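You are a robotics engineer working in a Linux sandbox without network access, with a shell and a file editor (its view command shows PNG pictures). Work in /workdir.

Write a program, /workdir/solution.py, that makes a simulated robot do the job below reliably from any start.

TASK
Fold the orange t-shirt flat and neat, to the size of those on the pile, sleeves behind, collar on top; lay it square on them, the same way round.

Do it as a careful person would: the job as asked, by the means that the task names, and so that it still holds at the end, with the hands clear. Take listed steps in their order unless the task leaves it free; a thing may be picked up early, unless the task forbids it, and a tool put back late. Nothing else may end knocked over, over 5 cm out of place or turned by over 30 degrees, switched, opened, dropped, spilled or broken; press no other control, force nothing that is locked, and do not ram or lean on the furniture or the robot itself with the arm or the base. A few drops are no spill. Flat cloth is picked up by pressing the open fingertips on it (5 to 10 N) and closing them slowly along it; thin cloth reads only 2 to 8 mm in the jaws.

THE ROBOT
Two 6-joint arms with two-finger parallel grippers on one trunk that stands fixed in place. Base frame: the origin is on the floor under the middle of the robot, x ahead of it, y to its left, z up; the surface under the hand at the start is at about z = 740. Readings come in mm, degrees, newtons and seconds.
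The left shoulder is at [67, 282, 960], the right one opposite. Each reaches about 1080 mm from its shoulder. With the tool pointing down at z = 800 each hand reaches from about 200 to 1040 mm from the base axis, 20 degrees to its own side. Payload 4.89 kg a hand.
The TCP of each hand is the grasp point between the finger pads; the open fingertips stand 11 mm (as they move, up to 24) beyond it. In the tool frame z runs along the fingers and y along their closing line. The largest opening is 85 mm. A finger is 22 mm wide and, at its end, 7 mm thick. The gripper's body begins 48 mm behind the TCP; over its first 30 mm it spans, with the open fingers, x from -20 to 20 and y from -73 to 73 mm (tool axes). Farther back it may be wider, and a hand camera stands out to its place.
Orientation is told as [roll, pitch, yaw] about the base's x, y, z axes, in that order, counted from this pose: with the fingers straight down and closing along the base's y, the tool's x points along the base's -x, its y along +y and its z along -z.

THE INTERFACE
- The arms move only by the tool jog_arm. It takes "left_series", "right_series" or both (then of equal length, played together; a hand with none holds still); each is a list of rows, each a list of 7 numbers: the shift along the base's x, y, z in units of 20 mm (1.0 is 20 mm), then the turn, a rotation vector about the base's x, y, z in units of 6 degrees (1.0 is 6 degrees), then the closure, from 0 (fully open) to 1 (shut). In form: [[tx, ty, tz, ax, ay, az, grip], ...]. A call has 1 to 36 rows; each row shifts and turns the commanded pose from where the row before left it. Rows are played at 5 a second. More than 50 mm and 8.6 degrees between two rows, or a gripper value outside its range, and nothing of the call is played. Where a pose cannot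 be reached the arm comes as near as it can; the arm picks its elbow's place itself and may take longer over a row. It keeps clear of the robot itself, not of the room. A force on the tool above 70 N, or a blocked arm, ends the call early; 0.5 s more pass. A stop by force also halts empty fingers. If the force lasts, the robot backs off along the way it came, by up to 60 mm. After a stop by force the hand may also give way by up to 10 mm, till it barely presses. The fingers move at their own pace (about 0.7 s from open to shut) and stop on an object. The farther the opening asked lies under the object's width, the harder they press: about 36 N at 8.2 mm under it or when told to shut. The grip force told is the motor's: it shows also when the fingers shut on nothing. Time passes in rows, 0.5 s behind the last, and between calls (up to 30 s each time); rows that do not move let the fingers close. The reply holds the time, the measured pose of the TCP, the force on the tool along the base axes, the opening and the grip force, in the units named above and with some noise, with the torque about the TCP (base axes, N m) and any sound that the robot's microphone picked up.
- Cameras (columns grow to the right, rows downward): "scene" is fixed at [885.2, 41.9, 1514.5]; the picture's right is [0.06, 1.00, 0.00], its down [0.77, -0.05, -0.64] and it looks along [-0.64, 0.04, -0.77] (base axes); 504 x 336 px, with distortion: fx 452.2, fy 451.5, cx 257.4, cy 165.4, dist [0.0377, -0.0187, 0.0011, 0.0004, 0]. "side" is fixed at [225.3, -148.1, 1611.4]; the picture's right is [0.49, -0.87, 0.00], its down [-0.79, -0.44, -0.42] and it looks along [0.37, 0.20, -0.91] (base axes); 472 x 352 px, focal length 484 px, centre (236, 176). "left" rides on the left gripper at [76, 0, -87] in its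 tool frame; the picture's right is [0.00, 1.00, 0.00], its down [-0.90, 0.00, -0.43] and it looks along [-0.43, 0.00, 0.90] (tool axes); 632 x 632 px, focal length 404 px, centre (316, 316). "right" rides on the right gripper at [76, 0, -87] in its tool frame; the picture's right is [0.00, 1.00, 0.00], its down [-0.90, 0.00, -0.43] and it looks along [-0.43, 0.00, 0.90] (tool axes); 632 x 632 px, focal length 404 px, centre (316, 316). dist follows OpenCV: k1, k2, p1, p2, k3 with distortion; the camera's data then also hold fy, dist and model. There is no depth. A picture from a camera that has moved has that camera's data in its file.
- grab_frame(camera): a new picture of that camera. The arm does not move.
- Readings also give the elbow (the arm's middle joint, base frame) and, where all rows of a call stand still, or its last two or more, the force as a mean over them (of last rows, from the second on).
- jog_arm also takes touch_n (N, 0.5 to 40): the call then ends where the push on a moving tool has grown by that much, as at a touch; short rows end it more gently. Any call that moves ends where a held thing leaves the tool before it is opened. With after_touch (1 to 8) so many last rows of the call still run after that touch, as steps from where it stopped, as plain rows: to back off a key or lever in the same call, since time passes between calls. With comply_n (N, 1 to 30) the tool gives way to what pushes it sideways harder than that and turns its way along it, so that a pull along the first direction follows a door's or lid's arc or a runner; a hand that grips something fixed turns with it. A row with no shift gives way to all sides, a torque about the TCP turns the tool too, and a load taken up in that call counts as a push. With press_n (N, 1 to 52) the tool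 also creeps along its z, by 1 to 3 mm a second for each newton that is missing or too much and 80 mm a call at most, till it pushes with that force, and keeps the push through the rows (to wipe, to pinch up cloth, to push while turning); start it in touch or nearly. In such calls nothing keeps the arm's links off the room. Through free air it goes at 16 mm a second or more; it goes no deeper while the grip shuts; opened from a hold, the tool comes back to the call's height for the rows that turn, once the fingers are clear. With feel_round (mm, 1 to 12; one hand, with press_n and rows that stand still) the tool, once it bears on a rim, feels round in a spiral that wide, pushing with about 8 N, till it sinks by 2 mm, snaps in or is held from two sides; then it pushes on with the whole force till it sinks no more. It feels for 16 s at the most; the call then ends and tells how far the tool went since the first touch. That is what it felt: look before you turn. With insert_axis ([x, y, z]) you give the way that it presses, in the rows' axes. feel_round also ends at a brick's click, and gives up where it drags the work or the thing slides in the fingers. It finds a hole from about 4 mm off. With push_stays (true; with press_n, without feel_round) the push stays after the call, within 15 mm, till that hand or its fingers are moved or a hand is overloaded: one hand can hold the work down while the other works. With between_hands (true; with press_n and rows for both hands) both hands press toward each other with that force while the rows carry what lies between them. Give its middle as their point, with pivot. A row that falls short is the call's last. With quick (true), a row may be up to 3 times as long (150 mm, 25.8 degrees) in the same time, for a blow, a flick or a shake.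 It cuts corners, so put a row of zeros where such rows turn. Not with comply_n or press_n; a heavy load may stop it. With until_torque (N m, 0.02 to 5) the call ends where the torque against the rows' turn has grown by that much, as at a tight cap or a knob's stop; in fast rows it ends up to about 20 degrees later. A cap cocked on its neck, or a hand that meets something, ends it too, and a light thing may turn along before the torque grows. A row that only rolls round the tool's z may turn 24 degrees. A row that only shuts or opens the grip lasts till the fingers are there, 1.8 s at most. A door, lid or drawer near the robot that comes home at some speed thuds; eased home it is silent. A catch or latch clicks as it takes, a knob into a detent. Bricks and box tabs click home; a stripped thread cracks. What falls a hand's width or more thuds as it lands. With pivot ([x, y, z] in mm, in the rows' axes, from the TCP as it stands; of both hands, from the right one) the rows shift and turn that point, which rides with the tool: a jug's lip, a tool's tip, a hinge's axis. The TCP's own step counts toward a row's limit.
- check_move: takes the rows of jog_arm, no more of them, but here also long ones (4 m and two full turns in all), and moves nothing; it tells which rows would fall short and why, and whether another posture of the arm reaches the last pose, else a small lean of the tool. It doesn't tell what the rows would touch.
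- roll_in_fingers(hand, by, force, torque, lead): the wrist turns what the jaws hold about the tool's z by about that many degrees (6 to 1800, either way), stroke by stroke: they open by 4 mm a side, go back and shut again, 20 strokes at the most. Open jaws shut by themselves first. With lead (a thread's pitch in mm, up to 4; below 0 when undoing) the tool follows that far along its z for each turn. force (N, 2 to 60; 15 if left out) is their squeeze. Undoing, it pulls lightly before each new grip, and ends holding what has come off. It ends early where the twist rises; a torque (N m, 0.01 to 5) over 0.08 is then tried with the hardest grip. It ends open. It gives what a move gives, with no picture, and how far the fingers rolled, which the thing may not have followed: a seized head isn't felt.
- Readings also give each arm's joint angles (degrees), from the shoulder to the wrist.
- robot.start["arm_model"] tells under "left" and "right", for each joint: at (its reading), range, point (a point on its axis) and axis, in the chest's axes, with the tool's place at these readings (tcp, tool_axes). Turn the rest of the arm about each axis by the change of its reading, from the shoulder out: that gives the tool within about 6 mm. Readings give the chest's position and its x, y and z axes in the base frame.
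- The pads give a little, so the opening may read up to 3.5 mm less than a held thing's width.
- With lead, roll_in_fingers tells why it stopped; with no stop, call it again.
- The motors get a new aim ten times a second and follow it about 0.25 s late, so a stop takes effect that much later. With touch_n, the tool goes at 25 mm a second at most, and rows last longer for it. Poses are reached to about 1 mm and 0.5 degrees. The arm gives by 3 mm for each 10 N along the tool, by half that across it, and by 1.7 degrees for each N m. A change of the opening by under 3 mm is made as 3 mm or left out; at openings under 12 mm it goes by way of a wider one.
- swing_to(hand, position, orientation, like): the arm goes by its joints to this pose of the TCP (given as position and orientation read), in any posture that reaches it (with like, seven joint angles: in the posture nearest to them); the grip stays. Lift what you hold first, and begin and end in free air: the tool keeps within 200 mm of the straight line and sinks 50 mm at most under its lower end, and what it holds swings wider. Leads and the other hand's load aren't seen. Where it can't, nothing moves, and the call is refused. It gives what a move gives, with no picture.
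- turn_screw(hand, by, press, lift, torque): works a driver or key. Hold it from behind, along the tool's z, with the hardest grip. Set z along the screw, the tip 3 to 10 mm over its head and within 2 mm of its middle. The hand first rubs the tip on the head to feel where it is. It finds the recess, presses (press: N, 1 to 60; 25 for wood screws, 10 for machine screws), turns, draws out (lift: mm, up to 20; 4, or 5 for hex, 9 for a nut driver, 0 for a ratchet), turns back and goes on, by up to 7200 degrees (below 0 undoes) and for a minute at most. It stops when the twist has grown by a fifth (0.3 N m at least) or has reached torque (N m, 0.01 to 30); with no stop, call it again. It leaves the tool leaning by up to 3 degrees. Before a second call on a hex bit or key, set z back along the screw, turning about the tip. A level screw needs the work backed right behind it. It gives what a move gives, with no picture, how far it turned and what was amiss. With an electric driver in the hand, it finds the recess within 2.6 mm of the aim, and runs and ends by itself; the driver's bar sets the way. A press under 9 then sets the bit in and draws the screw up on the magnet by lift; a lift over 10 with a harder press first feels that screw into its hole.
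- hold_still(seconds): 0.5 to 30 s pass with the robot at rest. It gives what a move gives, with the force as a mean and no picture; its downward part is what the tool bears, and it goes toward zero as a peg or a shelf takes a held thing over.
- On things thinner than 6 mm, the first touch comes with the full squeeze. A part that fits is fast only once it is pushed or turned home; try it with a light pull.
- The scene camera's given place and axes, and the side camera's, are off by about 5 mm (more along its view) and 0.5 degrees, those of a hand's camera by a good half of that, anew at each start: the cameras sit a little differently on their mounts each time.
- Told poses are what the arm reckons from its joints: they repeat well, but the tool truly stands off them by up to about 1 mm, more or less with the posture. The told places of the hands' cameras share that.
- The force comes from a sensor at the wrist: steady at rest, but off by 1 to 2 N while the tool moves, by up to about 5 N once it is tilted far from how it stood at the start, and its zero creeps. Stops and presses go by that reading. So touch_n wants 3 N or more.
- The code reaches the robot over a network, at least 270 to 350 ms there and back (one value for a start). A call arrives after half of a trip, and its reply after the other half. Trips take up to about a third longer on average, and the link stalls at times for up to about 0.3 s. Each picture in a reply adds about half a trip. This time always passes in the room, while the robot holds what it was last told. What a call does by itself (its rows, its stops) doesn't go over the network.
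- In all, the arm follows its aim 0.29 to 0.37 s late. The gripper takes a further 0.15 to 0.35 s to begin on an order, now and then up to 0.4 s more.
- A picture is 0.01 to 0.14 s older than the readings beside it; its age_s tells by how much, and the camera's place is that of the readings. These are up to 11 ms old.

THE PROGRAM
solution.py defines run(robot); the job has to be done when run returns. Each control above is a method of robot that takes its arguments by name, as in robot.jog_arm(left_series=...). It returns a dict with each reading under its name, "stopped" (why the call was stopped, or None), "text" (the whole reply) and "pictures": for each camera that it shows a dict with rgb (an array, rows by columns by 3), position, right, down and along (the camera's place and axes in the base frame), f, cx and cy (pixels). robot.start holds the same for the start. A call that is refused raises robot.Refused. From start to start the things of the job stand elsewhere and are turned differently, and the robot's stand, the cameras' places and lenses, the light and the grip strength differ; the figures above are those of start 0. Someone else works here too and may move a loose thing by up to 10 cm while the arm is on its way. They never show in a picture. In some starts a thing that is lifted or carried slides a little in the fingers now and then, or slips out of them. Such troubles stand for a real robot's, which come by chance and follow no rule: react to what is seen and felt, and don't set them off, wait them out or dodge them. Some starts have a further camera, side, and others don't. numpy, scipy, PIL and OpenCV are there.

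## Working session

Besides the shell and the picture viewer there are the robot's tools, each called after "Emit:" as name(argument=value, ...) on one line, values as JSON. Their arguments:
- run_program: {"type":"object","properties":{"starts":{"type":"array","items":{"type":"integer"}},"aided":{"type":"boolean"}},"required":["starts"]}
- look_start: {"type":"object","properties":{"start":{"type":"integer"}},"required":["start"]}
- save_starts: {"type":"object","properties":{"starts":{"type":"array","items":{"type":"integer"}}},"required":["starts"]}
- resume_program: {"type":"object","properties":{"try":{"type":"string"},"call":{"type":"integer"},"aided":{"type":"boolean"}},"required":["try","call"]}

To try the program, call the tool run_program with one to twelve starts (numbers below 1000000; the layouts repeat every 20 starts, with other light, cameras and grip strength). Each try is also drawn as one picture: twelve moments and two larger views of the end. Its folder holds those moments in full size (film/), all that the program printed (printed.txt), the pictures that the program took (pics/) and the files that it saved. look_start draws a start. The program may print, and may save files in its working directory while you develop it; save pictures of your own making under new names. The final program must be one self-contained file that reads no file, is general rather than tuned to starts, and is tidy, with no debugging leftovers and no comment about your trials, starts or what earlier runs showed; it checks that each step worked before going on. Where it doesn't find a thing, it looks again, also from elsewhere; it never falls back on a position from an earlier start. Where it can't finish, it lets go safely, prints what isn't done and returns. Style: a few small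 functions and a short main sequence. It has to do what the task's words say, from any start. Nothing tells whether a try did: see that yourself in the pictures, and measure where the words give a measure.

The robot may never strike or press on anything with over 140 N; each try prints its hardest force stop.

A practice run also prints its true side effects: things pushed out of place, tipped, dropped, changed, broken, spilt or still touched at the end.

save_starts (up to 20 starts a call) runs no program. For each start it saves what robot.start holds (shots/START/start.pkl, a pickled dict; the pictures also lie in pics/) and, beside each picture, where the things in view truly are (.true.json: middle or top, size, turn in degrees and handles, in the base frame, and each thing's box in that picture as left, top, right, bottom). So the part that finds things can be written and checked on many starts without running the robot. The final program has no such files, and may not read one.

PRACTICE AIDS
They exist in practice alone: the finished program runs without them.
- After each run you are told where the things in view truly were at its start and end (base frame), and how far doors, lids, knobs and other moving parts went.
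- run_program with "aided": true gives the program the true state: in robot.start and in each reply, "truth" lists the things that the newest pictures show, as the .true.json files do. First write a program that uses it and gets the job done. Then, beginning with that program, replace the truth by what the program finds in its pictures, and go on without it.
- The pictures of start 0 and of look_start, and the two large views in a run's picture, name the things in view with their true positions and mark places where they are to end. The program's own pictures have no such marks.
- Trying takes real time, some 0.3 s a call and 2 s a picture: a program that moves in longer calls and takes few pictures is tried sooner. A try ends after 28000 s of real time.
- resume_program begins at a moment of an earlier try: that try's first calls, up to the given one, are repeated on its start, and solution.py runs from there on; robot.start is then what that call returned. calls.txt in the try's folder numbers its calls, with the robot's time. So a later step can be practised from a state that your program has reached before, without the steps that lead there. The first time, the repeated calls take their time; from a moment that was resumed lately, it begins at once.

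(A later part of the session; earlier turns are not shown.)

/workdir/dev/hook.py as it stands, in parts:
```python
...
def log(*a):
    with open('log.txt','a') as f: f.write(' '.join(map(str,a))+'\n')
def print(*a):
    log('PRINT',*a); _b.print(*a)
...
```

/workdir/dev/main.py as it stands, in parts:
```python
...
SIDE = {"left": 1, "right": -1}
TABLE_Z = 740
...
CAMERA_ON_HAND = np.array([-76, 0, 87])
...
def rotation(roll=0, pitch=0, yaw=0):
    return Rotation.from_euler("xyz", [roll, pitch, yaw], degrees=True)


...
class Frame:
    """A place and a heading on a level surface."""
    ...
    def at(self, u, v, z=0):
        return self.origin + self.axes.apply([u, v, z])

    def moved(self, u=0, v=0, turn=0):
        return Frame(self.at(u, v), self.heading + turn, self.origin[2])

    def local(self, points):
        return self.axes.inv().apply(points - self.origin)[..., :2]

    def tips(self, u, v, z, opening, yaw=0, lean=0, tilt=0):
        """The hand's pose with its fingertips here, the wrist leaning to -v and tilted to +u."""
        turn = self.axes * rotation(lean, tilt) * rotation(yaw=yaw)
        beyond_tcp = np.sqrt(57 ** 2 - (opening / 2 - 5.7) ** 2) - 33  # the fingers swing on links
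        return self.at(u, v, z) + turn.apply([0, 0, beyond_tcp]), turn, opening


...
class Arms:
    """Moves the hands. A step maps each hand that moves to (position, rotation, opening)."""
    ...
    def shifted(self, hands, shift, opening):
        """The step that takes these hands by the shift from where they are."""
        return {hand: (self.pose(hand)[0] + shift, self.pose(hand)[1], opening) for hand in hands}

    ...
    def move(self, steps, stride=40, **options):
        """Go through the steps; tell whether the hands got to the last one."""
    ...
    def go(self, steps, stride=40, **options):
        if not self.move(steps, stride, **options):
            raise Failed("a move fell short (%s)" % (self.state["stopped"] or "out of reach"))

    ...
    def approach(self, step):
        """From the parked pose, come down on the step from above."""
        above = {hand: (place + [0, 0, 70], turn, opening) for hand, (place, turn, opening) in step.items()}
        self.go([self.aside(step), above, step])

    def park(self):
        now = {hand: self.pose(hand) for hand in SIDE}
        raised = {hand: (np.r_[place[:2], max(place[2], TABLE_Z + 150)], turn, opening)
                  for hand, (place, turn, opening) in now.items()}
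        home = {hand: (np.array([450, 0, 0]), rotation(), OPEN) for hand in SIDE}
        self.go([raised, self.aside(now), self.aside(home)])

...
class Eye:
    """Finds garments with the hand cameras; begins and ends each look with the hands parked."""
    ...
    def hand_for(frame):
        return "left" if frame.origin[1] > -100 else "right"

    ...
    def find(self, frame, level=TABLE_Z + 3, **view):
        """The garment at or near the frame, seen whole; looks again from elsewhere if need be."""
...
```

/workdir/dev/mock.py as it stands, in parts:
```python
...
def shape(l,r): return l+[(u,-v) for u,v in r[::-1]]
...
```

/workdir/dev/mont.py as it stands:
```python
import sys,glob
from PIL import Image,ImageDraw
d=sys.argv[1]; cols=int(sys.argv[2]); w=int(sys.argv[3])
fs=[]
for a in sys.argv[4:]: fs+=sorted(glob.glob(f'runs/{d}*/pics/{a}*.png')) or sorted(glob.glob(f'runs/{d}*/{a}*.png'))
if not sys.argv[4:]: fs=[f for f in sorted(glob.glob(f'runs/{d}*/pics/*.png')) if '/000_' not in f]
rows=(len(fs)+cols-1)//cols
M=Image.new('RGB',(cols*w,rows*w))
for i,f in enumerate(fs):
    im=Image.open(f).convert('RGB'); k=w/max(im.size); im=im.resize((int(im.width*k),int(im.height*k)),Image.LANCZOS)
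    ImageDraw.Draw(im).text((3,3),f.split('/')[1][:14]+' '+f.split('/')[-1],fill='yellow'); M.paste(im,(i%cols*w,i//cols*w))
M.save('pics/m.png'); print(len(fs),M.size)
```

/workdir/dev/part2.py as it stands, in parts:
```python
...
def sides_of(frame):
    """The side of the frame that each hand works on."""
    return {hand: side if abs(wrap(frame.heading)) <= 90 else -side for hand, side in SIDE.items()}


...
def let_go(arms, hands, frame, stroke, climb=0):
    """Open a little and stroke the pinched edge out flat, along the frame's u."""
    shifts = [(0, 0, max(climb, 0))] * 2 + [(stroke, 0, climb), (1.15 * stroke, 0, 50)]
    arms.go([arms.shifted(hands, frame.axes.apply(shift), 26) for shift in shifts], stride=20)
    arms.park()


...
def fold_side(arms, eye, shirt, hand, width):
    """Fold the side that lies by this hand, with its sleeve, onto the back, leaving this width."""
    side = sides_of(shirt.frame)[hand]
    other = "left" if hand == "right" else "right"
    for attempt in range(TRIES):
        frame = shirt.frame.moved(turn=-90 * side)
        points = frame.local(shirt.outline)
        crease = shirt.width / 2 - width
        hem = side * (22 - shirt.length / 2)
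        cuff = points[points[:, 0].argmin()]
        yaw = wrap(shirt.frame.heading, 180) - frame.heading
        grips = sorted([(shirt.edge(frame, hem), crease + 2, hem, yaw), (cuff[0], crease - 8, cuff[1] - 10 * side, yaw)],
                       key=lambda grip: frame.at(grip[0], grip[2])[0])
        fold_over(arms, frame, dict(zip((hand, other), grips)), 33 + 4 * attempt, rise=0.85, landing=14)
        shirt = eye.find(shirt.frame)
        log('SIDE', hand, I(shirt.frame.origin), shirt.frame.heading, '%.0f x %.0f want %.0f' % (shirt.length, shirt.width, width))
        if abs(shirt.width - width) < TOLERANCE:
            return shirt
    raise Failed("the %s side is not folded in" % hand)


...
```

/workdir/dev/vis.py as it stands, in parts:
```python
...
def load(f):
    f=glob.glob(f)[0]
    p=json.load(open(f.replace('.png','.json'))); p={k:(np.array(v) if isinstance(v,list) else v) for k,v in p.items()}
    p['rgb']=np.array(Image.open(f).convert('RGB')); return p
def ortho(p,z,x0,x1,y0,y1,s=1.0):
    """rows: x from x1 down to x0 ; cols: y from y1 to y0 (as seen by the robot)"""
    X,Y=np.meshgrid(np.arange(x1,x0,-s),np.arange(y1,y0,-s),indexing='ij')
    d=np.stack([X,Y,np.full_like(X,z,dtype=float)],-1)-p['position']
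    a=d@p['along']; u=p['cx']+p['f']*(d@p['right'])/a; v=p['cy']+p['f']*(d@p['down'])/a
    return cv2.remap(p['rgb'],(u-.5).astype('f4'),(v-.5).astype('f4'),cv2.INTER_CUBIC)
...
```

```bash
cd /workdir; grep -v -E 'park|look/find t' runs/013_*/log.txt | cut -c1-190; python3 dev/mont.py 013_ 5 380
```

```text
3 look/find pic left truth c (594 28 750) top 771.0 own (582 155 748) (504 100 750) (627 83 750) (538 30 747) neck (537 144 742)
6 look/find pic left truth c (594 28 750) top 771.0 own (582 155 748) (504 100 750) (627 83 750) (538 30 747) neck (537 144 742)
8 approach/pinch t=284.1 r=13 l (711 -21 786) (0 0 -150) F(-0 0 -0) w48.4 g0 | r (571 -100 785) (-0 -8 30) F(0 -0 0) w48.1 g0 
9 pinch/lay2 t=293.4 r=95 l (711 -20 772) (0 0 -150) F(-0 -0 5) w4.3 g30 | r (574 -98 773) (0 -8 30) F(-0 -0 7) w6.8 g17 
10 pic/lay2 pic left truth c (596 23 749) top 770.0 own (584 146 748) (501 83 752) (629 80 753) (539 27 747) neck (537 141 742)
11 pic/lay2 pic right truth c (596 23 749) top 770.0 own (584 146 748) (501 83 752) (629 80 753) (539 27 747) neck (537 141 742)
12 lay2 t=298.7 r=210 l (626 122 1073) (0 -0 -150) F(-1 1 -1) w3.6 g30 | r (488 42 1073) (-0 -8 30) F(0 -0 -1) w6.5 g17 
13 pic/lay2 pic left truth c (564 88 935) top 1065.0 own (651 177 833) (493 61 853) (587 105 878) (593 120 835) neck (563 73 793)
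14 pic/lay2 pic right truth c (564 88 935) top 1064.0 own (653 174 832) (493 61 853) (587 104 878) (595 117 834) neck (563 72 793)
15 pic/lay2 pic scene truth c (564 88 935) top 1064.0 own (652 174 832) (493 61 853) (587 104 878) (595 118 834) neck (563 72 793)
16 lay2 t=303.6 r=377 l (555 496 1037) (15 15 -84) F(0 0 -0) w3.2 g29 | r (562 340 1037) (-16 -16 96) F(-0 -0 -1) w6.5 g15 
17 pic/lay2 pic right truth c (565 434 900) top 1032.0 own (531 549 799) (563 366 817) (560 439 832) (542 490 797) neck (574 425 758)
18 pic/lay2 pic scene truth c (565 433 900) top 1032.0 own (532 550 799) (564 366 817) (560 439 832) (542 491 797) neck (574 425 758)
19 lay2 t=306.8 r=460 l (401 491 971) (8 16 -86) F(0 0 -1) w3.2 g30 | r (406 335 972) (-8 -16 94) F(-0 0 -0) w5.9 g15 
20 pic/lay2 pic right truth c (448 430 847) top 966.0 own (468 539 754) (483 348 788) (467 438 786) (500 495 783) neck (561 424 749)
21 pic/lay2 pic scene truth c (448 430 847) top 966.0 own (468 539 754) (483 348 788) (467 438 786) (500 495 783) neck (561 424 749)
22 lay2 t=310.0 r=582 l (330 488 824) (-15 16 -92) F(0 -0 1) w3.2 g30 | r (336 333 824) (15 -16 88) F(-1 -1 4) w5.9 g14 
23 pic/lay2 pic right truth c (410 428 790) top 820.0 own (475 535 753) (467 342 790) (466 437 786) (497 494 785) neck (560 419 766)
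24 let_go/lay2 t=313.6 r=686 l (278 486 874) (-15 16 -92) F(0 0 -1) w25.9 g0 | r (284 330 874) (16 -16 88) F(-1 -0 -0) w25.9 g0 
27 look/find pic left truth c (400 426 788) top 811.0 own (475 535 753) (454 336 792) (462 435 789) (496 492 785) neck (553 409 782)
LAID [-8.   5.8] -2.25 284 x 243 True
29 views t=334.6 r=717 r (440 204 874) (0 -36 90) F(-2 -0 -0) w84.8 g0 
30 views pic right truth c (400 426 788) top 811.0 own (475 535 753) (454 336 792) (462 435 789) (496 492 785) neck (553 409 782)
14 (1900, 1140)
```

View /workdir/pics/m.png

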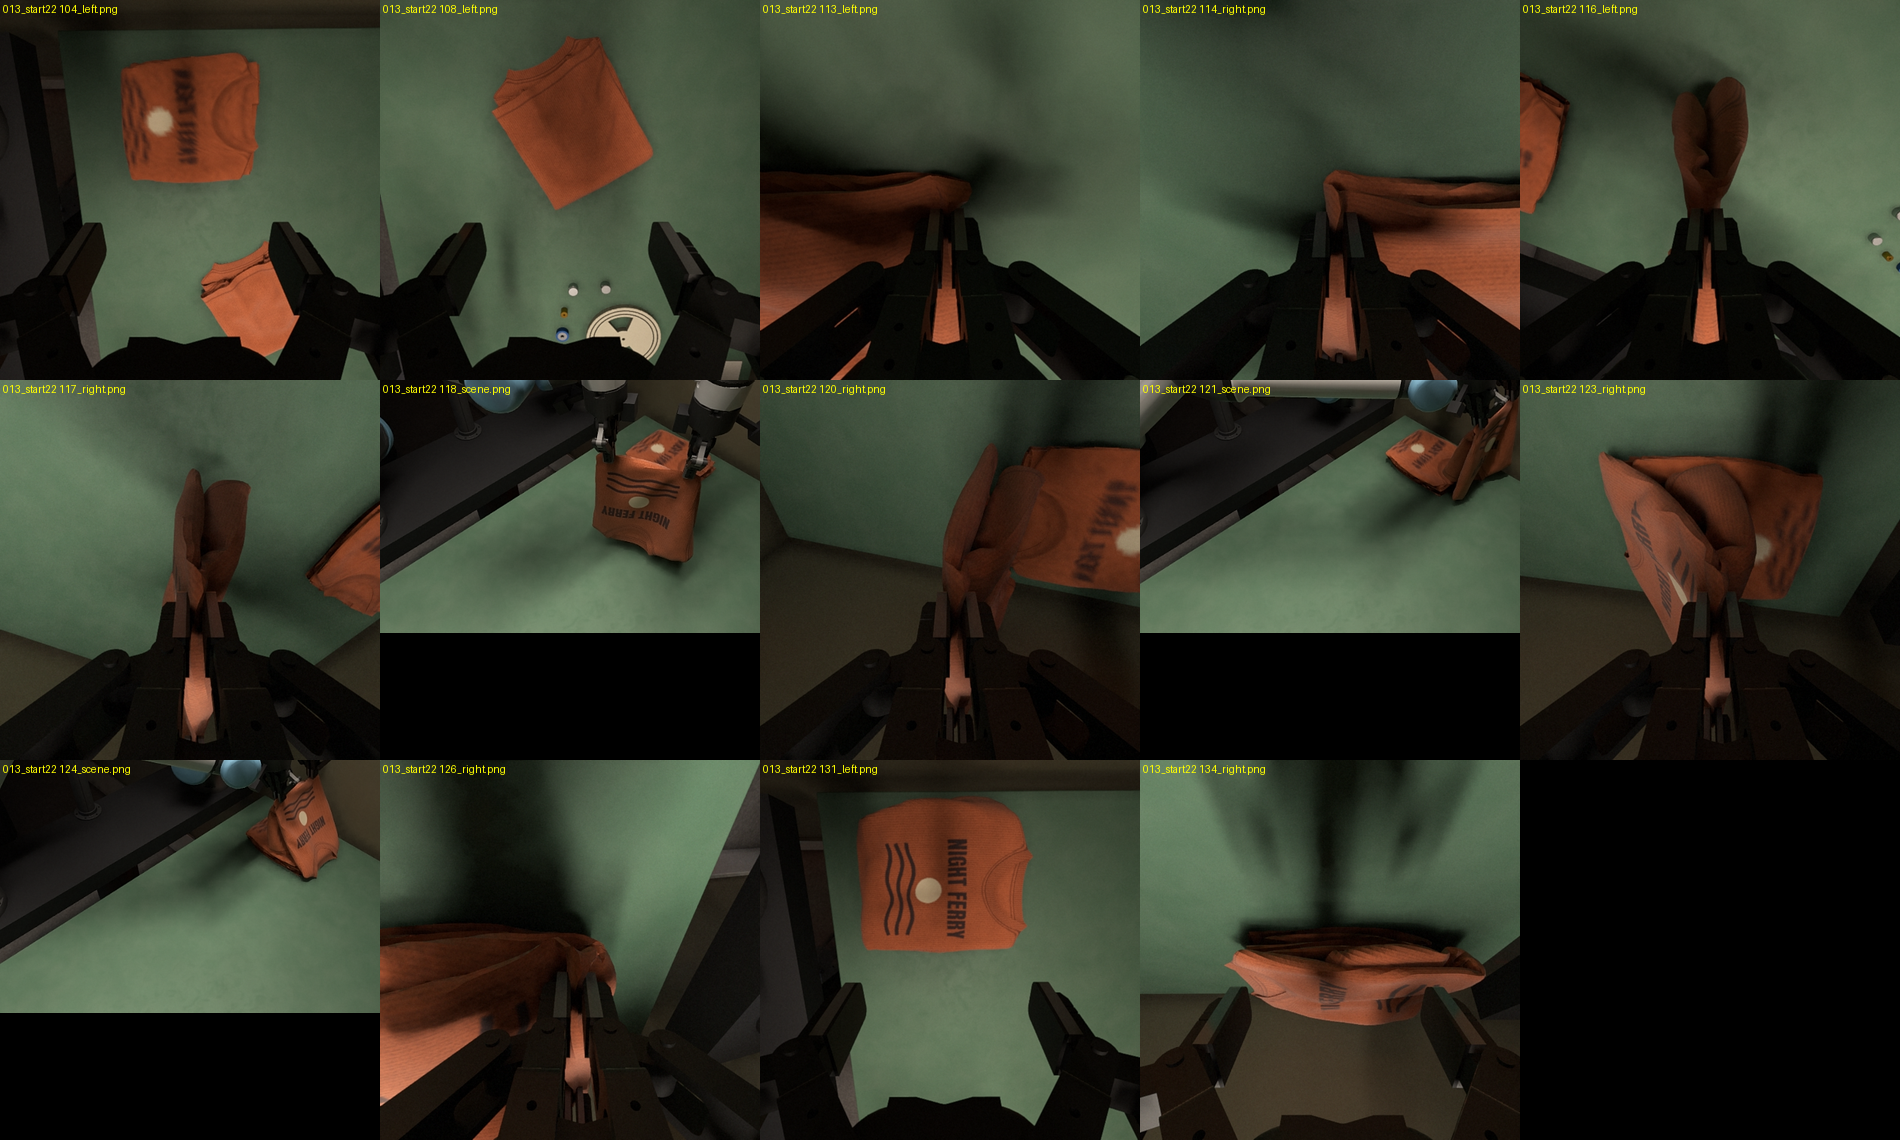

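```bash
cd /workdir && cat > dev/t2.py <<'E'
def lay3(arms, pack, pile, top, inset=50, opening=50, tilt0=0, force=8, sweep=100, V=78, land=29, pics=True):
    source, target = pack.frame.moved(turn=180), Frame(pile.frame.origin, pile.frame.heading, top)
    sides = sides_of(target)
    outer = Eye.hand_for(target)
    hang = pack.length - inset - opening
    def hands(frame, u, z, opening=0, tilt=0):
        return {hand: frame.tips(u, V * side, z, opening, -90 * side, tilt=tilt,
                                 lean=sides[outer] * (16 if frame is target else 0 if hand == outer else 5))
                for hand, side in sides.items()}
    def pic(*c):
        if pics:
            for k in c: arms.robot.grab_frame(camera=k)
    grip = pack.length / 2 - hang - opening / 2
    lift = [hands(source, grip + hang * (1 - np.cos(t)), 7 + (hang + 15) * np.sin(t))
            for t in np.radians(np.arange(10, 71, 10))] + [hands(source, grip + 0.74*hang, hang + 85)]
    fold = -pile.length / 2
    lay = [hands(target, fold, hang + 52, tilt=15), hands(target, fold, hang + 17, tilt=15)]
    lay += [hands(target, fold + (hang - 10) * np.sin(t), land + (hang - 30) * np.cos(t), tilt=15 * np.cos(t))
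            for t in np.radians(np.arange(10, 91, 10))]
    step=hands(source, grip, 13, opening, tilt0)
    arms.approach(step)
    arms.go([arms.shifted(step, 0, opening * part) for part in (1, 1, .8, .6, .4, .2, 0, 0, 0)], press_n=force)
    log('GRIP',arms.state['left_width'],arms.state['right_width']); pic('left','right')
    arms.go(lift); log('GRIP',arms.state['left_width'],arms.state['right_width']); pic('left','right')
    arms.go(lay); pic('left','right')
    let_go(arms, SIDE, target, sweep)
def views(arms,eye,pile,top):
    laid = eye.find(pile.frame, top + 20, close=True)
    log('LAID', pile.frame.local(laid.frame.origin).round(1), laid.frame.heading - pile.frame.heading, '%.0f x %.0f' % (laid.length, laid.width), laid.motif is not None)
    R=rotation(0,-36,90); cam=pile.frame.at(0,-330,160)
    arms.move([{'right':(np.array([450,-100,980]),rotation(0,0,90),85)},{'right':(cam-R.apply(CAMERA_ON_HAND),R,85)}]); arms.robot.grab_frame(camera='right'); arms.park()
    return laid
E
cat > dev/t2r.py <<'E'
def run(robot):
    arms=Arms(robot); eye=Eye(arms); eye.mount_error['left']+=[5.7,1.3,8.4]; arms.park(); top=772.9
    pile=eye.find(Frame((428,420),2),top-10,close=True)
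    pack=eye.find(Frame((585,38),120),TABLE_Z+12,close=True)
    lay3(arms,pack,pile,top,inset=48,opening=48); views(arms,eye,pile,top)
E
cat dev/main.py dev/part2.py dev/t2.py dev/t2r.py dev/hook.py > solution.py
```

```text
(no output)
```

Emit:
resume_program(try="012_start22", call=74, aided=true)

```text
start 22: the program ran to its end; ended at 337 s after 25 calls; force stops 0; side effects: none; picture: runs/014_start22/film.png
truly, at the start (base frame, mm): orange t-shirt middle [514.0, 40.0, 742.0], its own corners (two of the hem, then the upper outer ends) [[264.0, -155.0, 742.0], [245.0, 209.0, 743.0], [626.0, 321.0, 743.0], [655.0, -227.0, 743.0]], the middle of its top edge [738.0, 52.0, 742.0], 100% lying open; player knob middle [590.0, -305.0, 748.0], turned -90.0 degrees; player knob middle [660.0, -300.0, 748.0], turned -90.0 degrees; motor pulley middle [570.0, -365.0, 748.0], turned -90.0 degrees; idler wheel middle [565.0, -427.0, 746.0], turned -90.0 degrees; small platter middle [705.0, -435.0, 746.0], turned -80.0 degrees; folded orange t-shirt middle [428.0, 422.0, 771.0], turned -87.0 degrees; folded orange t-shirt middle [438.0, 428.0, 750.0], turned -90.0 degrees
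truly, at the end (base frame, mm): orange t-shirt middle [386.0, 383.0, 797.0], its own corners (two of the hem, then the upper outer ends) [[453.0, 473.0, 802.0], [463.0, 383.0, 808.0], [341.0, 369.0, 846.0], [277.0, 340.0, 772.0]], the middle of its top edge [383.0, 299.0, 743.0], 27% lying open; folded orange t-shirt middle [428.0, 422.0, 771.0], turned -87.0 degrees; player knob middle [590.0, -305.0, 748.0], turned -90.0 degrees; motor pulley middle [570.0, -365.0, 748.0], turned -90.0 degrees; folded orange t-shirt middle [438.0, 428.0, 750.0], turned -90.0 degrees; idler wheel middle [565.0, -427.0, 746.0], turned -90.0 degrees; player knob middle [660.0, -300.0, 748.0], turned -90.0 degrees; single adapter middle [560.0, -500.0, 746.0], turned -90.0 degrees; small platter middle [705.0, -435.0, 746.0], turned -80.0 degrees
```

```bash
cd /workdir; grep -v -E 'park|look/find t|pic left' runs/014_*/log.txt | cut -c1-190; python3 dev/mont.py 014_ 4 400 11 12 13
```

```text
8 approach/lay3 t=284.3 r=40 l (622 128 774) (0 -0 -150) F(-1 -1 1) w48.4 g0 | r (486 50 774) (0 -5 30) F(-0 -1 2) w48.4 g0 
9 lay3 t=293.2 r=200 l (624 128 772) (0 0 -150) F(-1 -0 8) w6.5 g19 | r (487 50 773) (0 -5 30) F(0 -0 7) w7.2 g15 
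GRIP 6.5 7.2
11 pic/lay3 pic right truth c (590 35 750) top 774.0 own (585 146 748) (504 97 746) (623 90 749) (535 38 747) neck (540 140 742)
12 lay3 t=297.2 r=246 l (683 22 1011) (-0 -0 -150) F(-1 0 -1) w6.5 g18 | r (547 -57 1011) (-0 -5 30) F(1 -0 -1) w6.8 g15 
GRIP 6.5 6.8
14 pic/lay3 pic right truth c (588 -36 884) top 1011.0 own (648 33 968) (570 -20 965) (577 -1 849) (549 -50 906) neck (462 -33 889)
15 lay3 t=304.4 r=350 l (462 493 825) (-0 16 -88) F(-1 0 0) w5.9 g18 | r (467 337 826) (0 -16 92) F(0 -1 3) w5.9 g13 
17 pic/lay3 pic right truth c (385 383 798) top 850.0 own (429 477 793) (437 374 791) (350 370 850) (277 340 776) neck (393 286 752)
18 let_go/lay3 t=309.0 r=434 l (577 497 875) (0 16 -88) F(-1 0 -0) w25.9 g0 | r (581 341 874) (0 -16 92) F(-1 -1 -0) w25.9 g0 
LAID [-20.7 -20.8] -1.5 268 x 262 False
23 views t=330.3 r=463 r (438 204 875) (-0 -36 90) F(-2 -0 -0) w84.8 g0 
24 views pic right truth c (386 383 797) top 847.0 own (453 473 802) (463 383 808) (341 369 846) (277 340 772) neck (383 299 743)
8 (1600, 800)
```

View /workdir/pics/m.png

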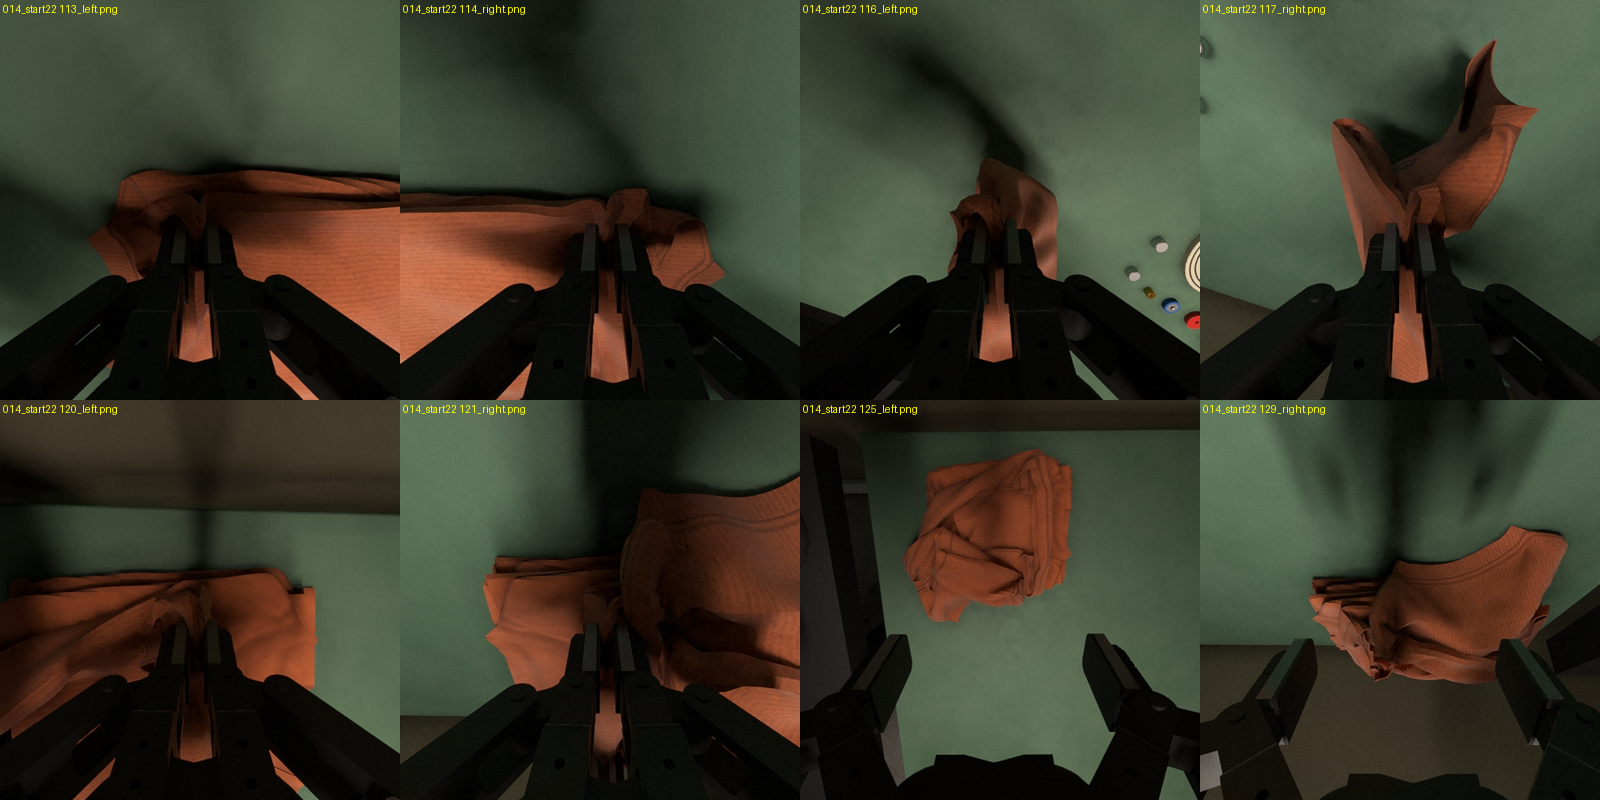

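```bash
cd /workdir && cat > dev/t3.py <<'E'
def lay4(arms, pack, pile, top, bite=62, opening=60, dh=8, tmax=18, force=9, sweep=70, V=78, land=29, stages=1, full=True):
    source, target = pack.frame.moved(turn=180), Frame(pile.frame.origin, pile.frame.heading, top)
    sides = sides_of(target)
    outer = Eye.hand_for(target)
    hang = pack.length - bite
    def hands(frame, u, z, opening=0, tilt=0):
        return {hand: frame.tips(u, V * side, z, opening, -90 * side, tilt=tilt,
                                 lean=sides[outer] * (16 if frame is target else 0 if hand == outer else 5))
                for hand, side in sides.items()}
    def pic(*c):
        for k in c: arms.robot.grab_frame(camera=k)
    grip = pack.length / 2 - hang
    def scoop(w, z=0):
        t=min(np.arcsin(dh/(w+7)),np.radians(tmax))
        return hands(source, grip-w/2*np.cos(t), z+dh-w/2*np.sin(t), w if w>12 else 0, -np.degrees(t))
    lift = [hands(source, grip + hang * (1 - np.cos(t)), 7 + (hang + 15) * np.sin(t), tilt=-tmax*(1-np.sin(t)))
            for t in np.radians(np.arange(10, 71, 10))] + [hands(source, grip + 0.74*hang, hang + 85)]
    fold = -pile.length / 2
    lay = [hands(target, fold, hang + 52, tilt=15), hands(target, fold, hang + 17, tilt=15)]
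    lay += [hands(target, fold + (hang - 14) * np.sin(t), land + (hang - 34) * np.cos(t), tilt=15 * np.cos(t))
            for t in np.radians(np.arange(10, 91, 10))]
    arms.approach(scoop(opening,4))
    path=[scoop(opening,1)]*5+[scoop(w,1) for w in np.arange(opening-4,13,-4) for _ in (0,1)]+[scoop(8,1)]*3
    arms.go(path, press_n=force); arms.go([arms.shifted(SIDE,0,0)]*2)
    log('GRIP',arms.state['left_width'],arms.state['right_width']); pic('left','right')
    arms.go(lift[:3]); log('GRIP',arms.state['left_width'],arms.state['right_width']); pic('left','right')
    if not full: return
    arms.go(lift[3:]); log('GRIP',arms.state['left_width'],arms.state['right_width']); pic('left','right')
    arms.go(lay); pic('left','right')
    let_go(arms, SIDE, target, sweep)
E
cat > dev/t2r.py <<'E'
def run(robot):
    arms=Arms(robot); eye=Eye(arms); eye.mount_error['left']+=[5.7,1.3,8.4]; arms.park(); top=772.9
    pile=eye.find(Frame((428,420),2),top-10,close=True)
    pack=eye.find(Frame((585,38),120),TABLE_Z+12,close=True)
    lay4(arms,pack,pile,top); views(arms,eye,pile,top)
E
cat dev/main.py dev/part2.py dev/t2.py dev/t3.py dev/t2r.py dev/hook.py > solution.py
```

```text
(no output)
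```

Emit:
resume_program(try="012_start22", call=74, aided=true)

```text
start 22: the program ran to its end; ended at 340 s after 29 calls; force stops 0; side effects: none; picture: runs/015_start22/film.png
truly, at the start (base frame, mm): orange t-shirt middle [514.0, 40.0, 742.0], its own corners (two of the hem, then the upper outer ends) [[264.0, -155.0, 742.0], [245.0, 209.0, 743.0], [626.0, 321.0, 743.0], [655.0, -227.0, 743.0]], the middle of its top edge [738.0, 52.0, 742.0], 100% lying open; player knob middle [590.0, -305.0, 748.0], turned -90.0 degrees; player knob middle [660.0, -300.0, 748.0], turned -90.0 degrees; motor pulley middle [570.0, -365.0, 748.0], turned -90.0 degrees; idler wheel middle [565.0, -427.0, 746.0], turned -90.0 degrees; small platter middle [705.0, -435.0, 746.0], turned -80.0 degrees; folded orange t-shirt middle [428.0, 422.0, 771.0], turned -87.0 degrees; folded orange t-shirt middle [438.0, 428.0, 750.0], turned -90.0 degrees
truly, at the end (base frame, mm): orange t-shirt middle [428.0, 429.0, 792.0], its own corners (two of the hem, then the upper outer ends) [[549.0, 475.0, 789.0], [544.0, 381.0, 799.0], [456.0, 478.0, 796.0], [426.0, 390.0, 796.0]], the middle of its top edge [549.0, 432.0, 789.0], 29% lying open; folded orange t-shirt middle [428.0, 422.0, 771.0], turned -87.0 degrees; player knob middle [590.0, -305.0, 748.0], turned -90.0 degrees; motor pulley middle [570.0, -365.0, 748.0], turned -90.0 degrees; folded orange t-shirt middle [438.0, 428.0, 750.0], turned -90.0 degrees; idler wheel middle [565.0, -427.0, 746.0], turned -90.0 degrees; player knob middle [660.0, -300.0, 748.0], turned -90.0 degrees; single adapter middle [560.0, -500.0, 746.0], turned -90.0 degrees; small platter middle [705.0, -435.0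, 746.0], turned -80.0 degrees
```

```bash
cd /workdir; grep -v -E 'park|look/find t|pic left' runs/015_*/log.txt | cut -c1-190; python3 dev/mont.py 015_ 5 380 11 12 13
```

```text
8 approach/lay4 t=284.6 r=36 l (602 165 767) (7 0 -150) F(-2 0 1) w60.5 g0 | r (465 86 767) (-7 -5 31) F(1 -0 1) w60.5 g0 
9 lay4 t=291.6 r=136 l (613 146 771) (18 0 -150) F(-3 1 10) w7.6 g23 | r (476 69 770) (-18 -5 32) F(1 2 9) w8.5 g26 
10 lay4 t=293.1 r=163 l (613 146 771) (18 0 -150) F(-3 1 10) w7.6 g23 | r (476 69 770) (-18 -5 32) F(1 2 10) w8.5 g27 
GRIP 7.6 8.5
12 pic/lay4 pic right truth c (594 28 750) top 773.0 own (595 135 767) (511 86 764) (627 84 749) (538 32 748) neck (550 118 755)
13 lay4 t=296.1 r=215 l (629 117 874) (9 -0 -150) F(-2 0 -0) w7.2 g21 | r (493 37 875) (-9 -4 31) F(0 0 -0) w7.6 g24 
GRIP 7.2 7.6
15 pic/lay4 pic right truth c (593 30 783) top 875.0 own (610 106 870) (528 55 866) (625 86 793) (535 33 787) neck (566 89 857)
16 lay4 t=299.6 r=252 l (692 8 1048) (0 0 -150) F(-2 0 -1) w7.2 g21 | r (556 -71 1048) (0 -5 30) F(0 -0 -1) w7.6 g24 
GRIP 7.2 7.6
18 pic/lay4 pic right truth c (629 -31 930) top 1051.0 own (674 -2 1046) (591 -52 1040) (673 2 960) (583 -49 954) neck (629 -17 1033)
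19 lay4 t=307.3 r=330 l (492 494 826) (-0 16 -88) F(1 -0 2) w6.8 g19 | r (497 338 826) (0 -16 92) F(-0 -0 2) w6.8 g22 
21 pic/lay4 pic right truth c (421 429 793) top 834.0 own (492 473 816) (495 380 824) (453 477 795) (425 390 797) neck (483 430 809)
22 let_go/lay4 t=311.7 r=377 l (572 497 875) (-0 16 -88) F(0 0 -1) w25.6 g0 | r (577 341 874) (0 -16 92) F(-1 -0 -0) w25.9 g0 
LAID [14.1  5. ] -1.75 254 x 222 True
27 views t=333.0 r=400 r (437 203 875) (0 -36 90) F(-2 -1 0) w85.1 g0 
28 views pic right truth c (428 429 792) top 812.0 own (549 475 789) (544 381 799) (456 478 796) (426 390 796) neck (549 432 789)
10 (1900, 760)
```

View /workdir/pics/m.png

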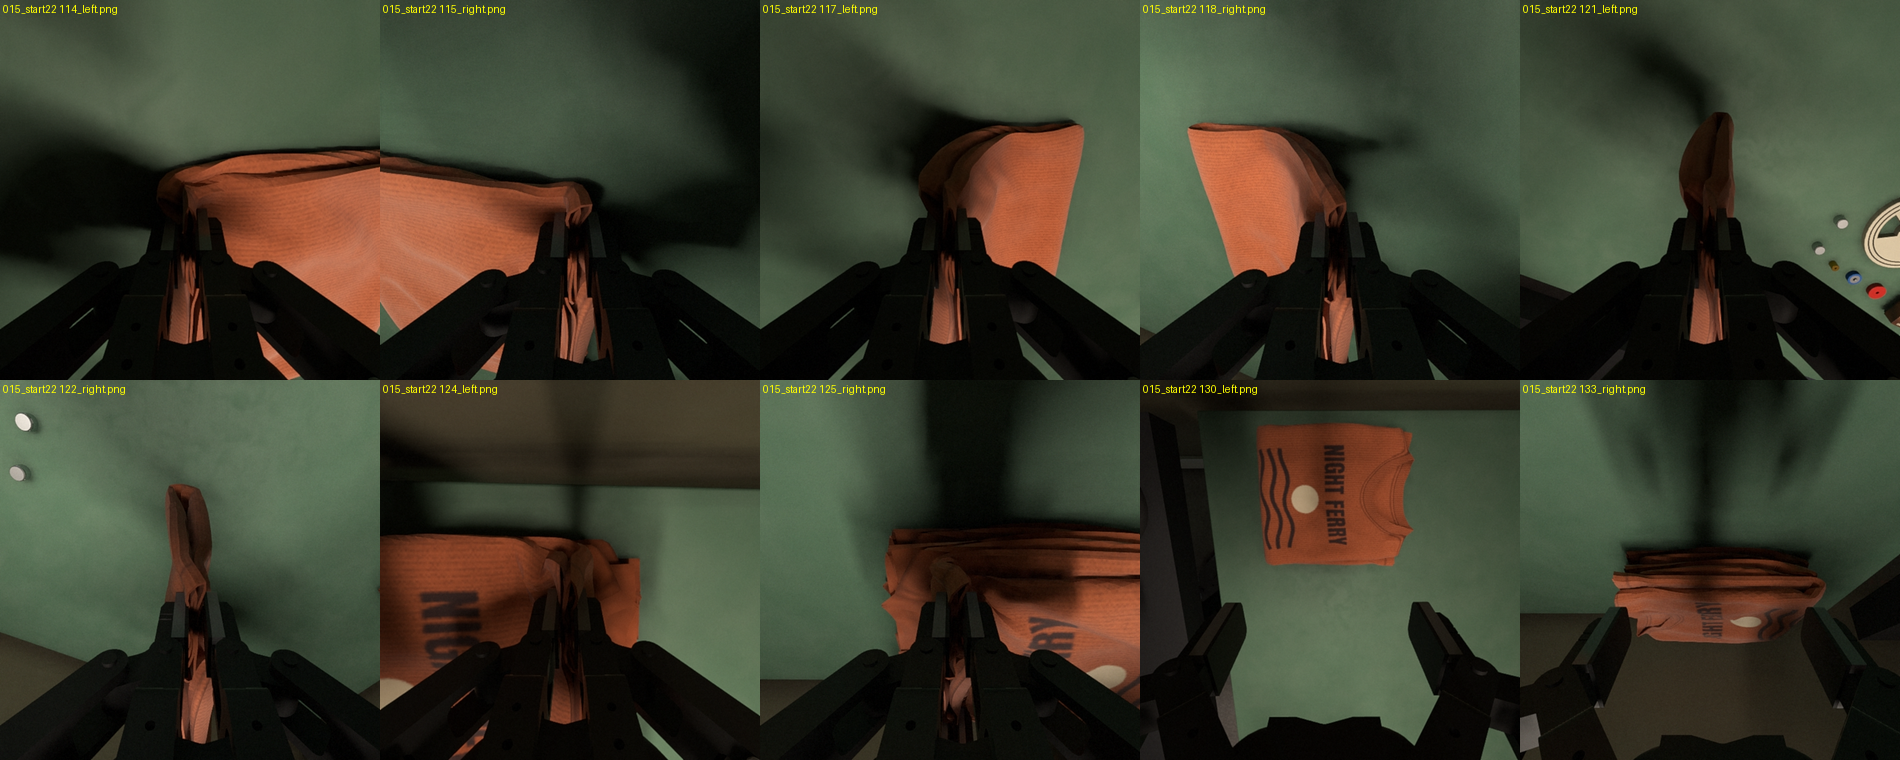

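```bash
cd /workdir && cat > dev/fin.py <<'E'
"""final views: rectified last close picture with the true pile outline, and the side view"""
import sys; sys.path.insert(0,'dev')
from vis import *
def truth(i):
    d={}
    for f in glob.glob(f'shots/{i%20}/pics/*.true.json'):
        for t in json.load(open(f))['things']: d[(t['name'],t['centre'][2])]=t
    return d[('folded orange t-shirt',771.0)]
def framed(p,c,h,z,half,s):
    U,V=np.meshgrid(np.arange(half,-half,-s),np.arange(half,-half,-s),indexing='ij'); a=np.radians(h)
    d=np.stack([c[0]+U*np.cos(a)-V*np.sin(a),c[1]+U*np.sin(a)+V*np.cos(a),np.full_like(U,z,dtype=float)],-1)-p['position']
    k=d@p['along']; u=p['cx']+p['f']*(d@p['right'])/k; v=p['cy']+p['f']*(d@p['down'])/k
    return cv2.remap(p['rgb'],(u-.5).astype('f4'),(v-.5).astype('f4'),cv2.INTER_CUBIC)
def box(im,half,s):
    c=cv2.GaussianBlur(im,(3,3),0).astype(float); m=((c[...,0]>1.4*c[...,1])&(c[...,0]>c[...,1]+20)).astype('u1')
    k=min(cv2.findContours(m,cv2.RETR_EXTERNAL,cv2.CHAIN_APPROX_NONE)[0],key=lambda k:-cv2.contourArea(k))[:,0]
    u=half-k[:,1]*s; v=half-k[:,0]*s; return np.array([u.min(),u.max(),v.min(),v.max()])
if __name__=='__main__':
  ims=[]; half=165; s=float(sys.argv[3]) if len(sys.argv)>3 else .8; cols=int(sys.argv[2]); sides=[]
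  for d in sorted(glob.glob(f'runs/{sys.argv[1]}*')):
    T=truth(int(d.split('start')[1])); c=np.array(T['centre'][:2]); h=T['yaw']+90
    fs=[f for f in sorted(glob.glob(f'{d}/pics/*_left.png')) if '/000_' not in f and np.linalg.norm(np.array(json.load(open(f[:-3]+'json'))['position'][:2])-c)<40]
    # the empty pile, seen by the same camera, fixes the camera's own error
    b0=box(framed(load(fs[0]),c,h,763,half,s),half,s); a=np.radians(h); du,dv=(b0[0]+b0[1])/2,(b0[2]+b0[3])/2
    c=c+[du*np.cos(a)-dv*np.sin(a),du*np.sin(a)+dv*np.cos(a)]; dz=437*((b0[1]-b0[0]+b0[3]-b0[2])/(240+216)-1)
    im=framed(load(fs[-1]),c,h,793+dz,half,s); b=box(im,half,s); im=cv2.convertScaleAbs(im,alpha=190/np.percentile(im[...,0],80))
    print(d[5:],'size %.0f x %.0f'%(b[1]-b[0],b[3]-b[2]),'edges beyond pile: fold %.0f collar %.0f right %.0f left %.0f'%(-122-b[0],b[1]-122,-107.5-b[2],b[3]-107.5))
    cv2.rectangle(im,(int((half-107.5)/s),int((half-122)/s)),(int((half+107.5)/s),int((half+122)/s)),(0,255,255),1)
    cv2.putText(im,d[5:],(4,14),0,.5,(255,255,0)); ims.append(im)
    r=sorted(glob.glob(f'{d}/pics/*_right.png'))[-1]
    if r>fs[-1]: x=np.array(Image.open(r).convert('RGB'))[250:430,130:510][::-1,::-1]; sides.append(cv2.convertScaleAbs(cv2.resize(x,(im.shape[1],im.shape[1]*180//380),interpolation=cv2.INTER_CUBIC),alpha=1.3))
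    else: sides.append(np.zeros((im.shape[1]*180//380,im.shape[1],3),'u1'))
  if any(x.any() for x in sides): ims=[np.vstack(x) for x in zip(ims,sides)]
  while len(ims)%cols: ims.append(ims[0]*0)
  Image.fromarray(np.vstack([np.hstack(ims[i:i+cols]) for i in range(0,len(ims),cols)])).save('pics/m.png')
E
python3 dev/fin.py 015 1 0.6
```

```text
015_start22 size 254 x 230 edges beyond pile: fold -7 collar 17 right 3 left 12
```

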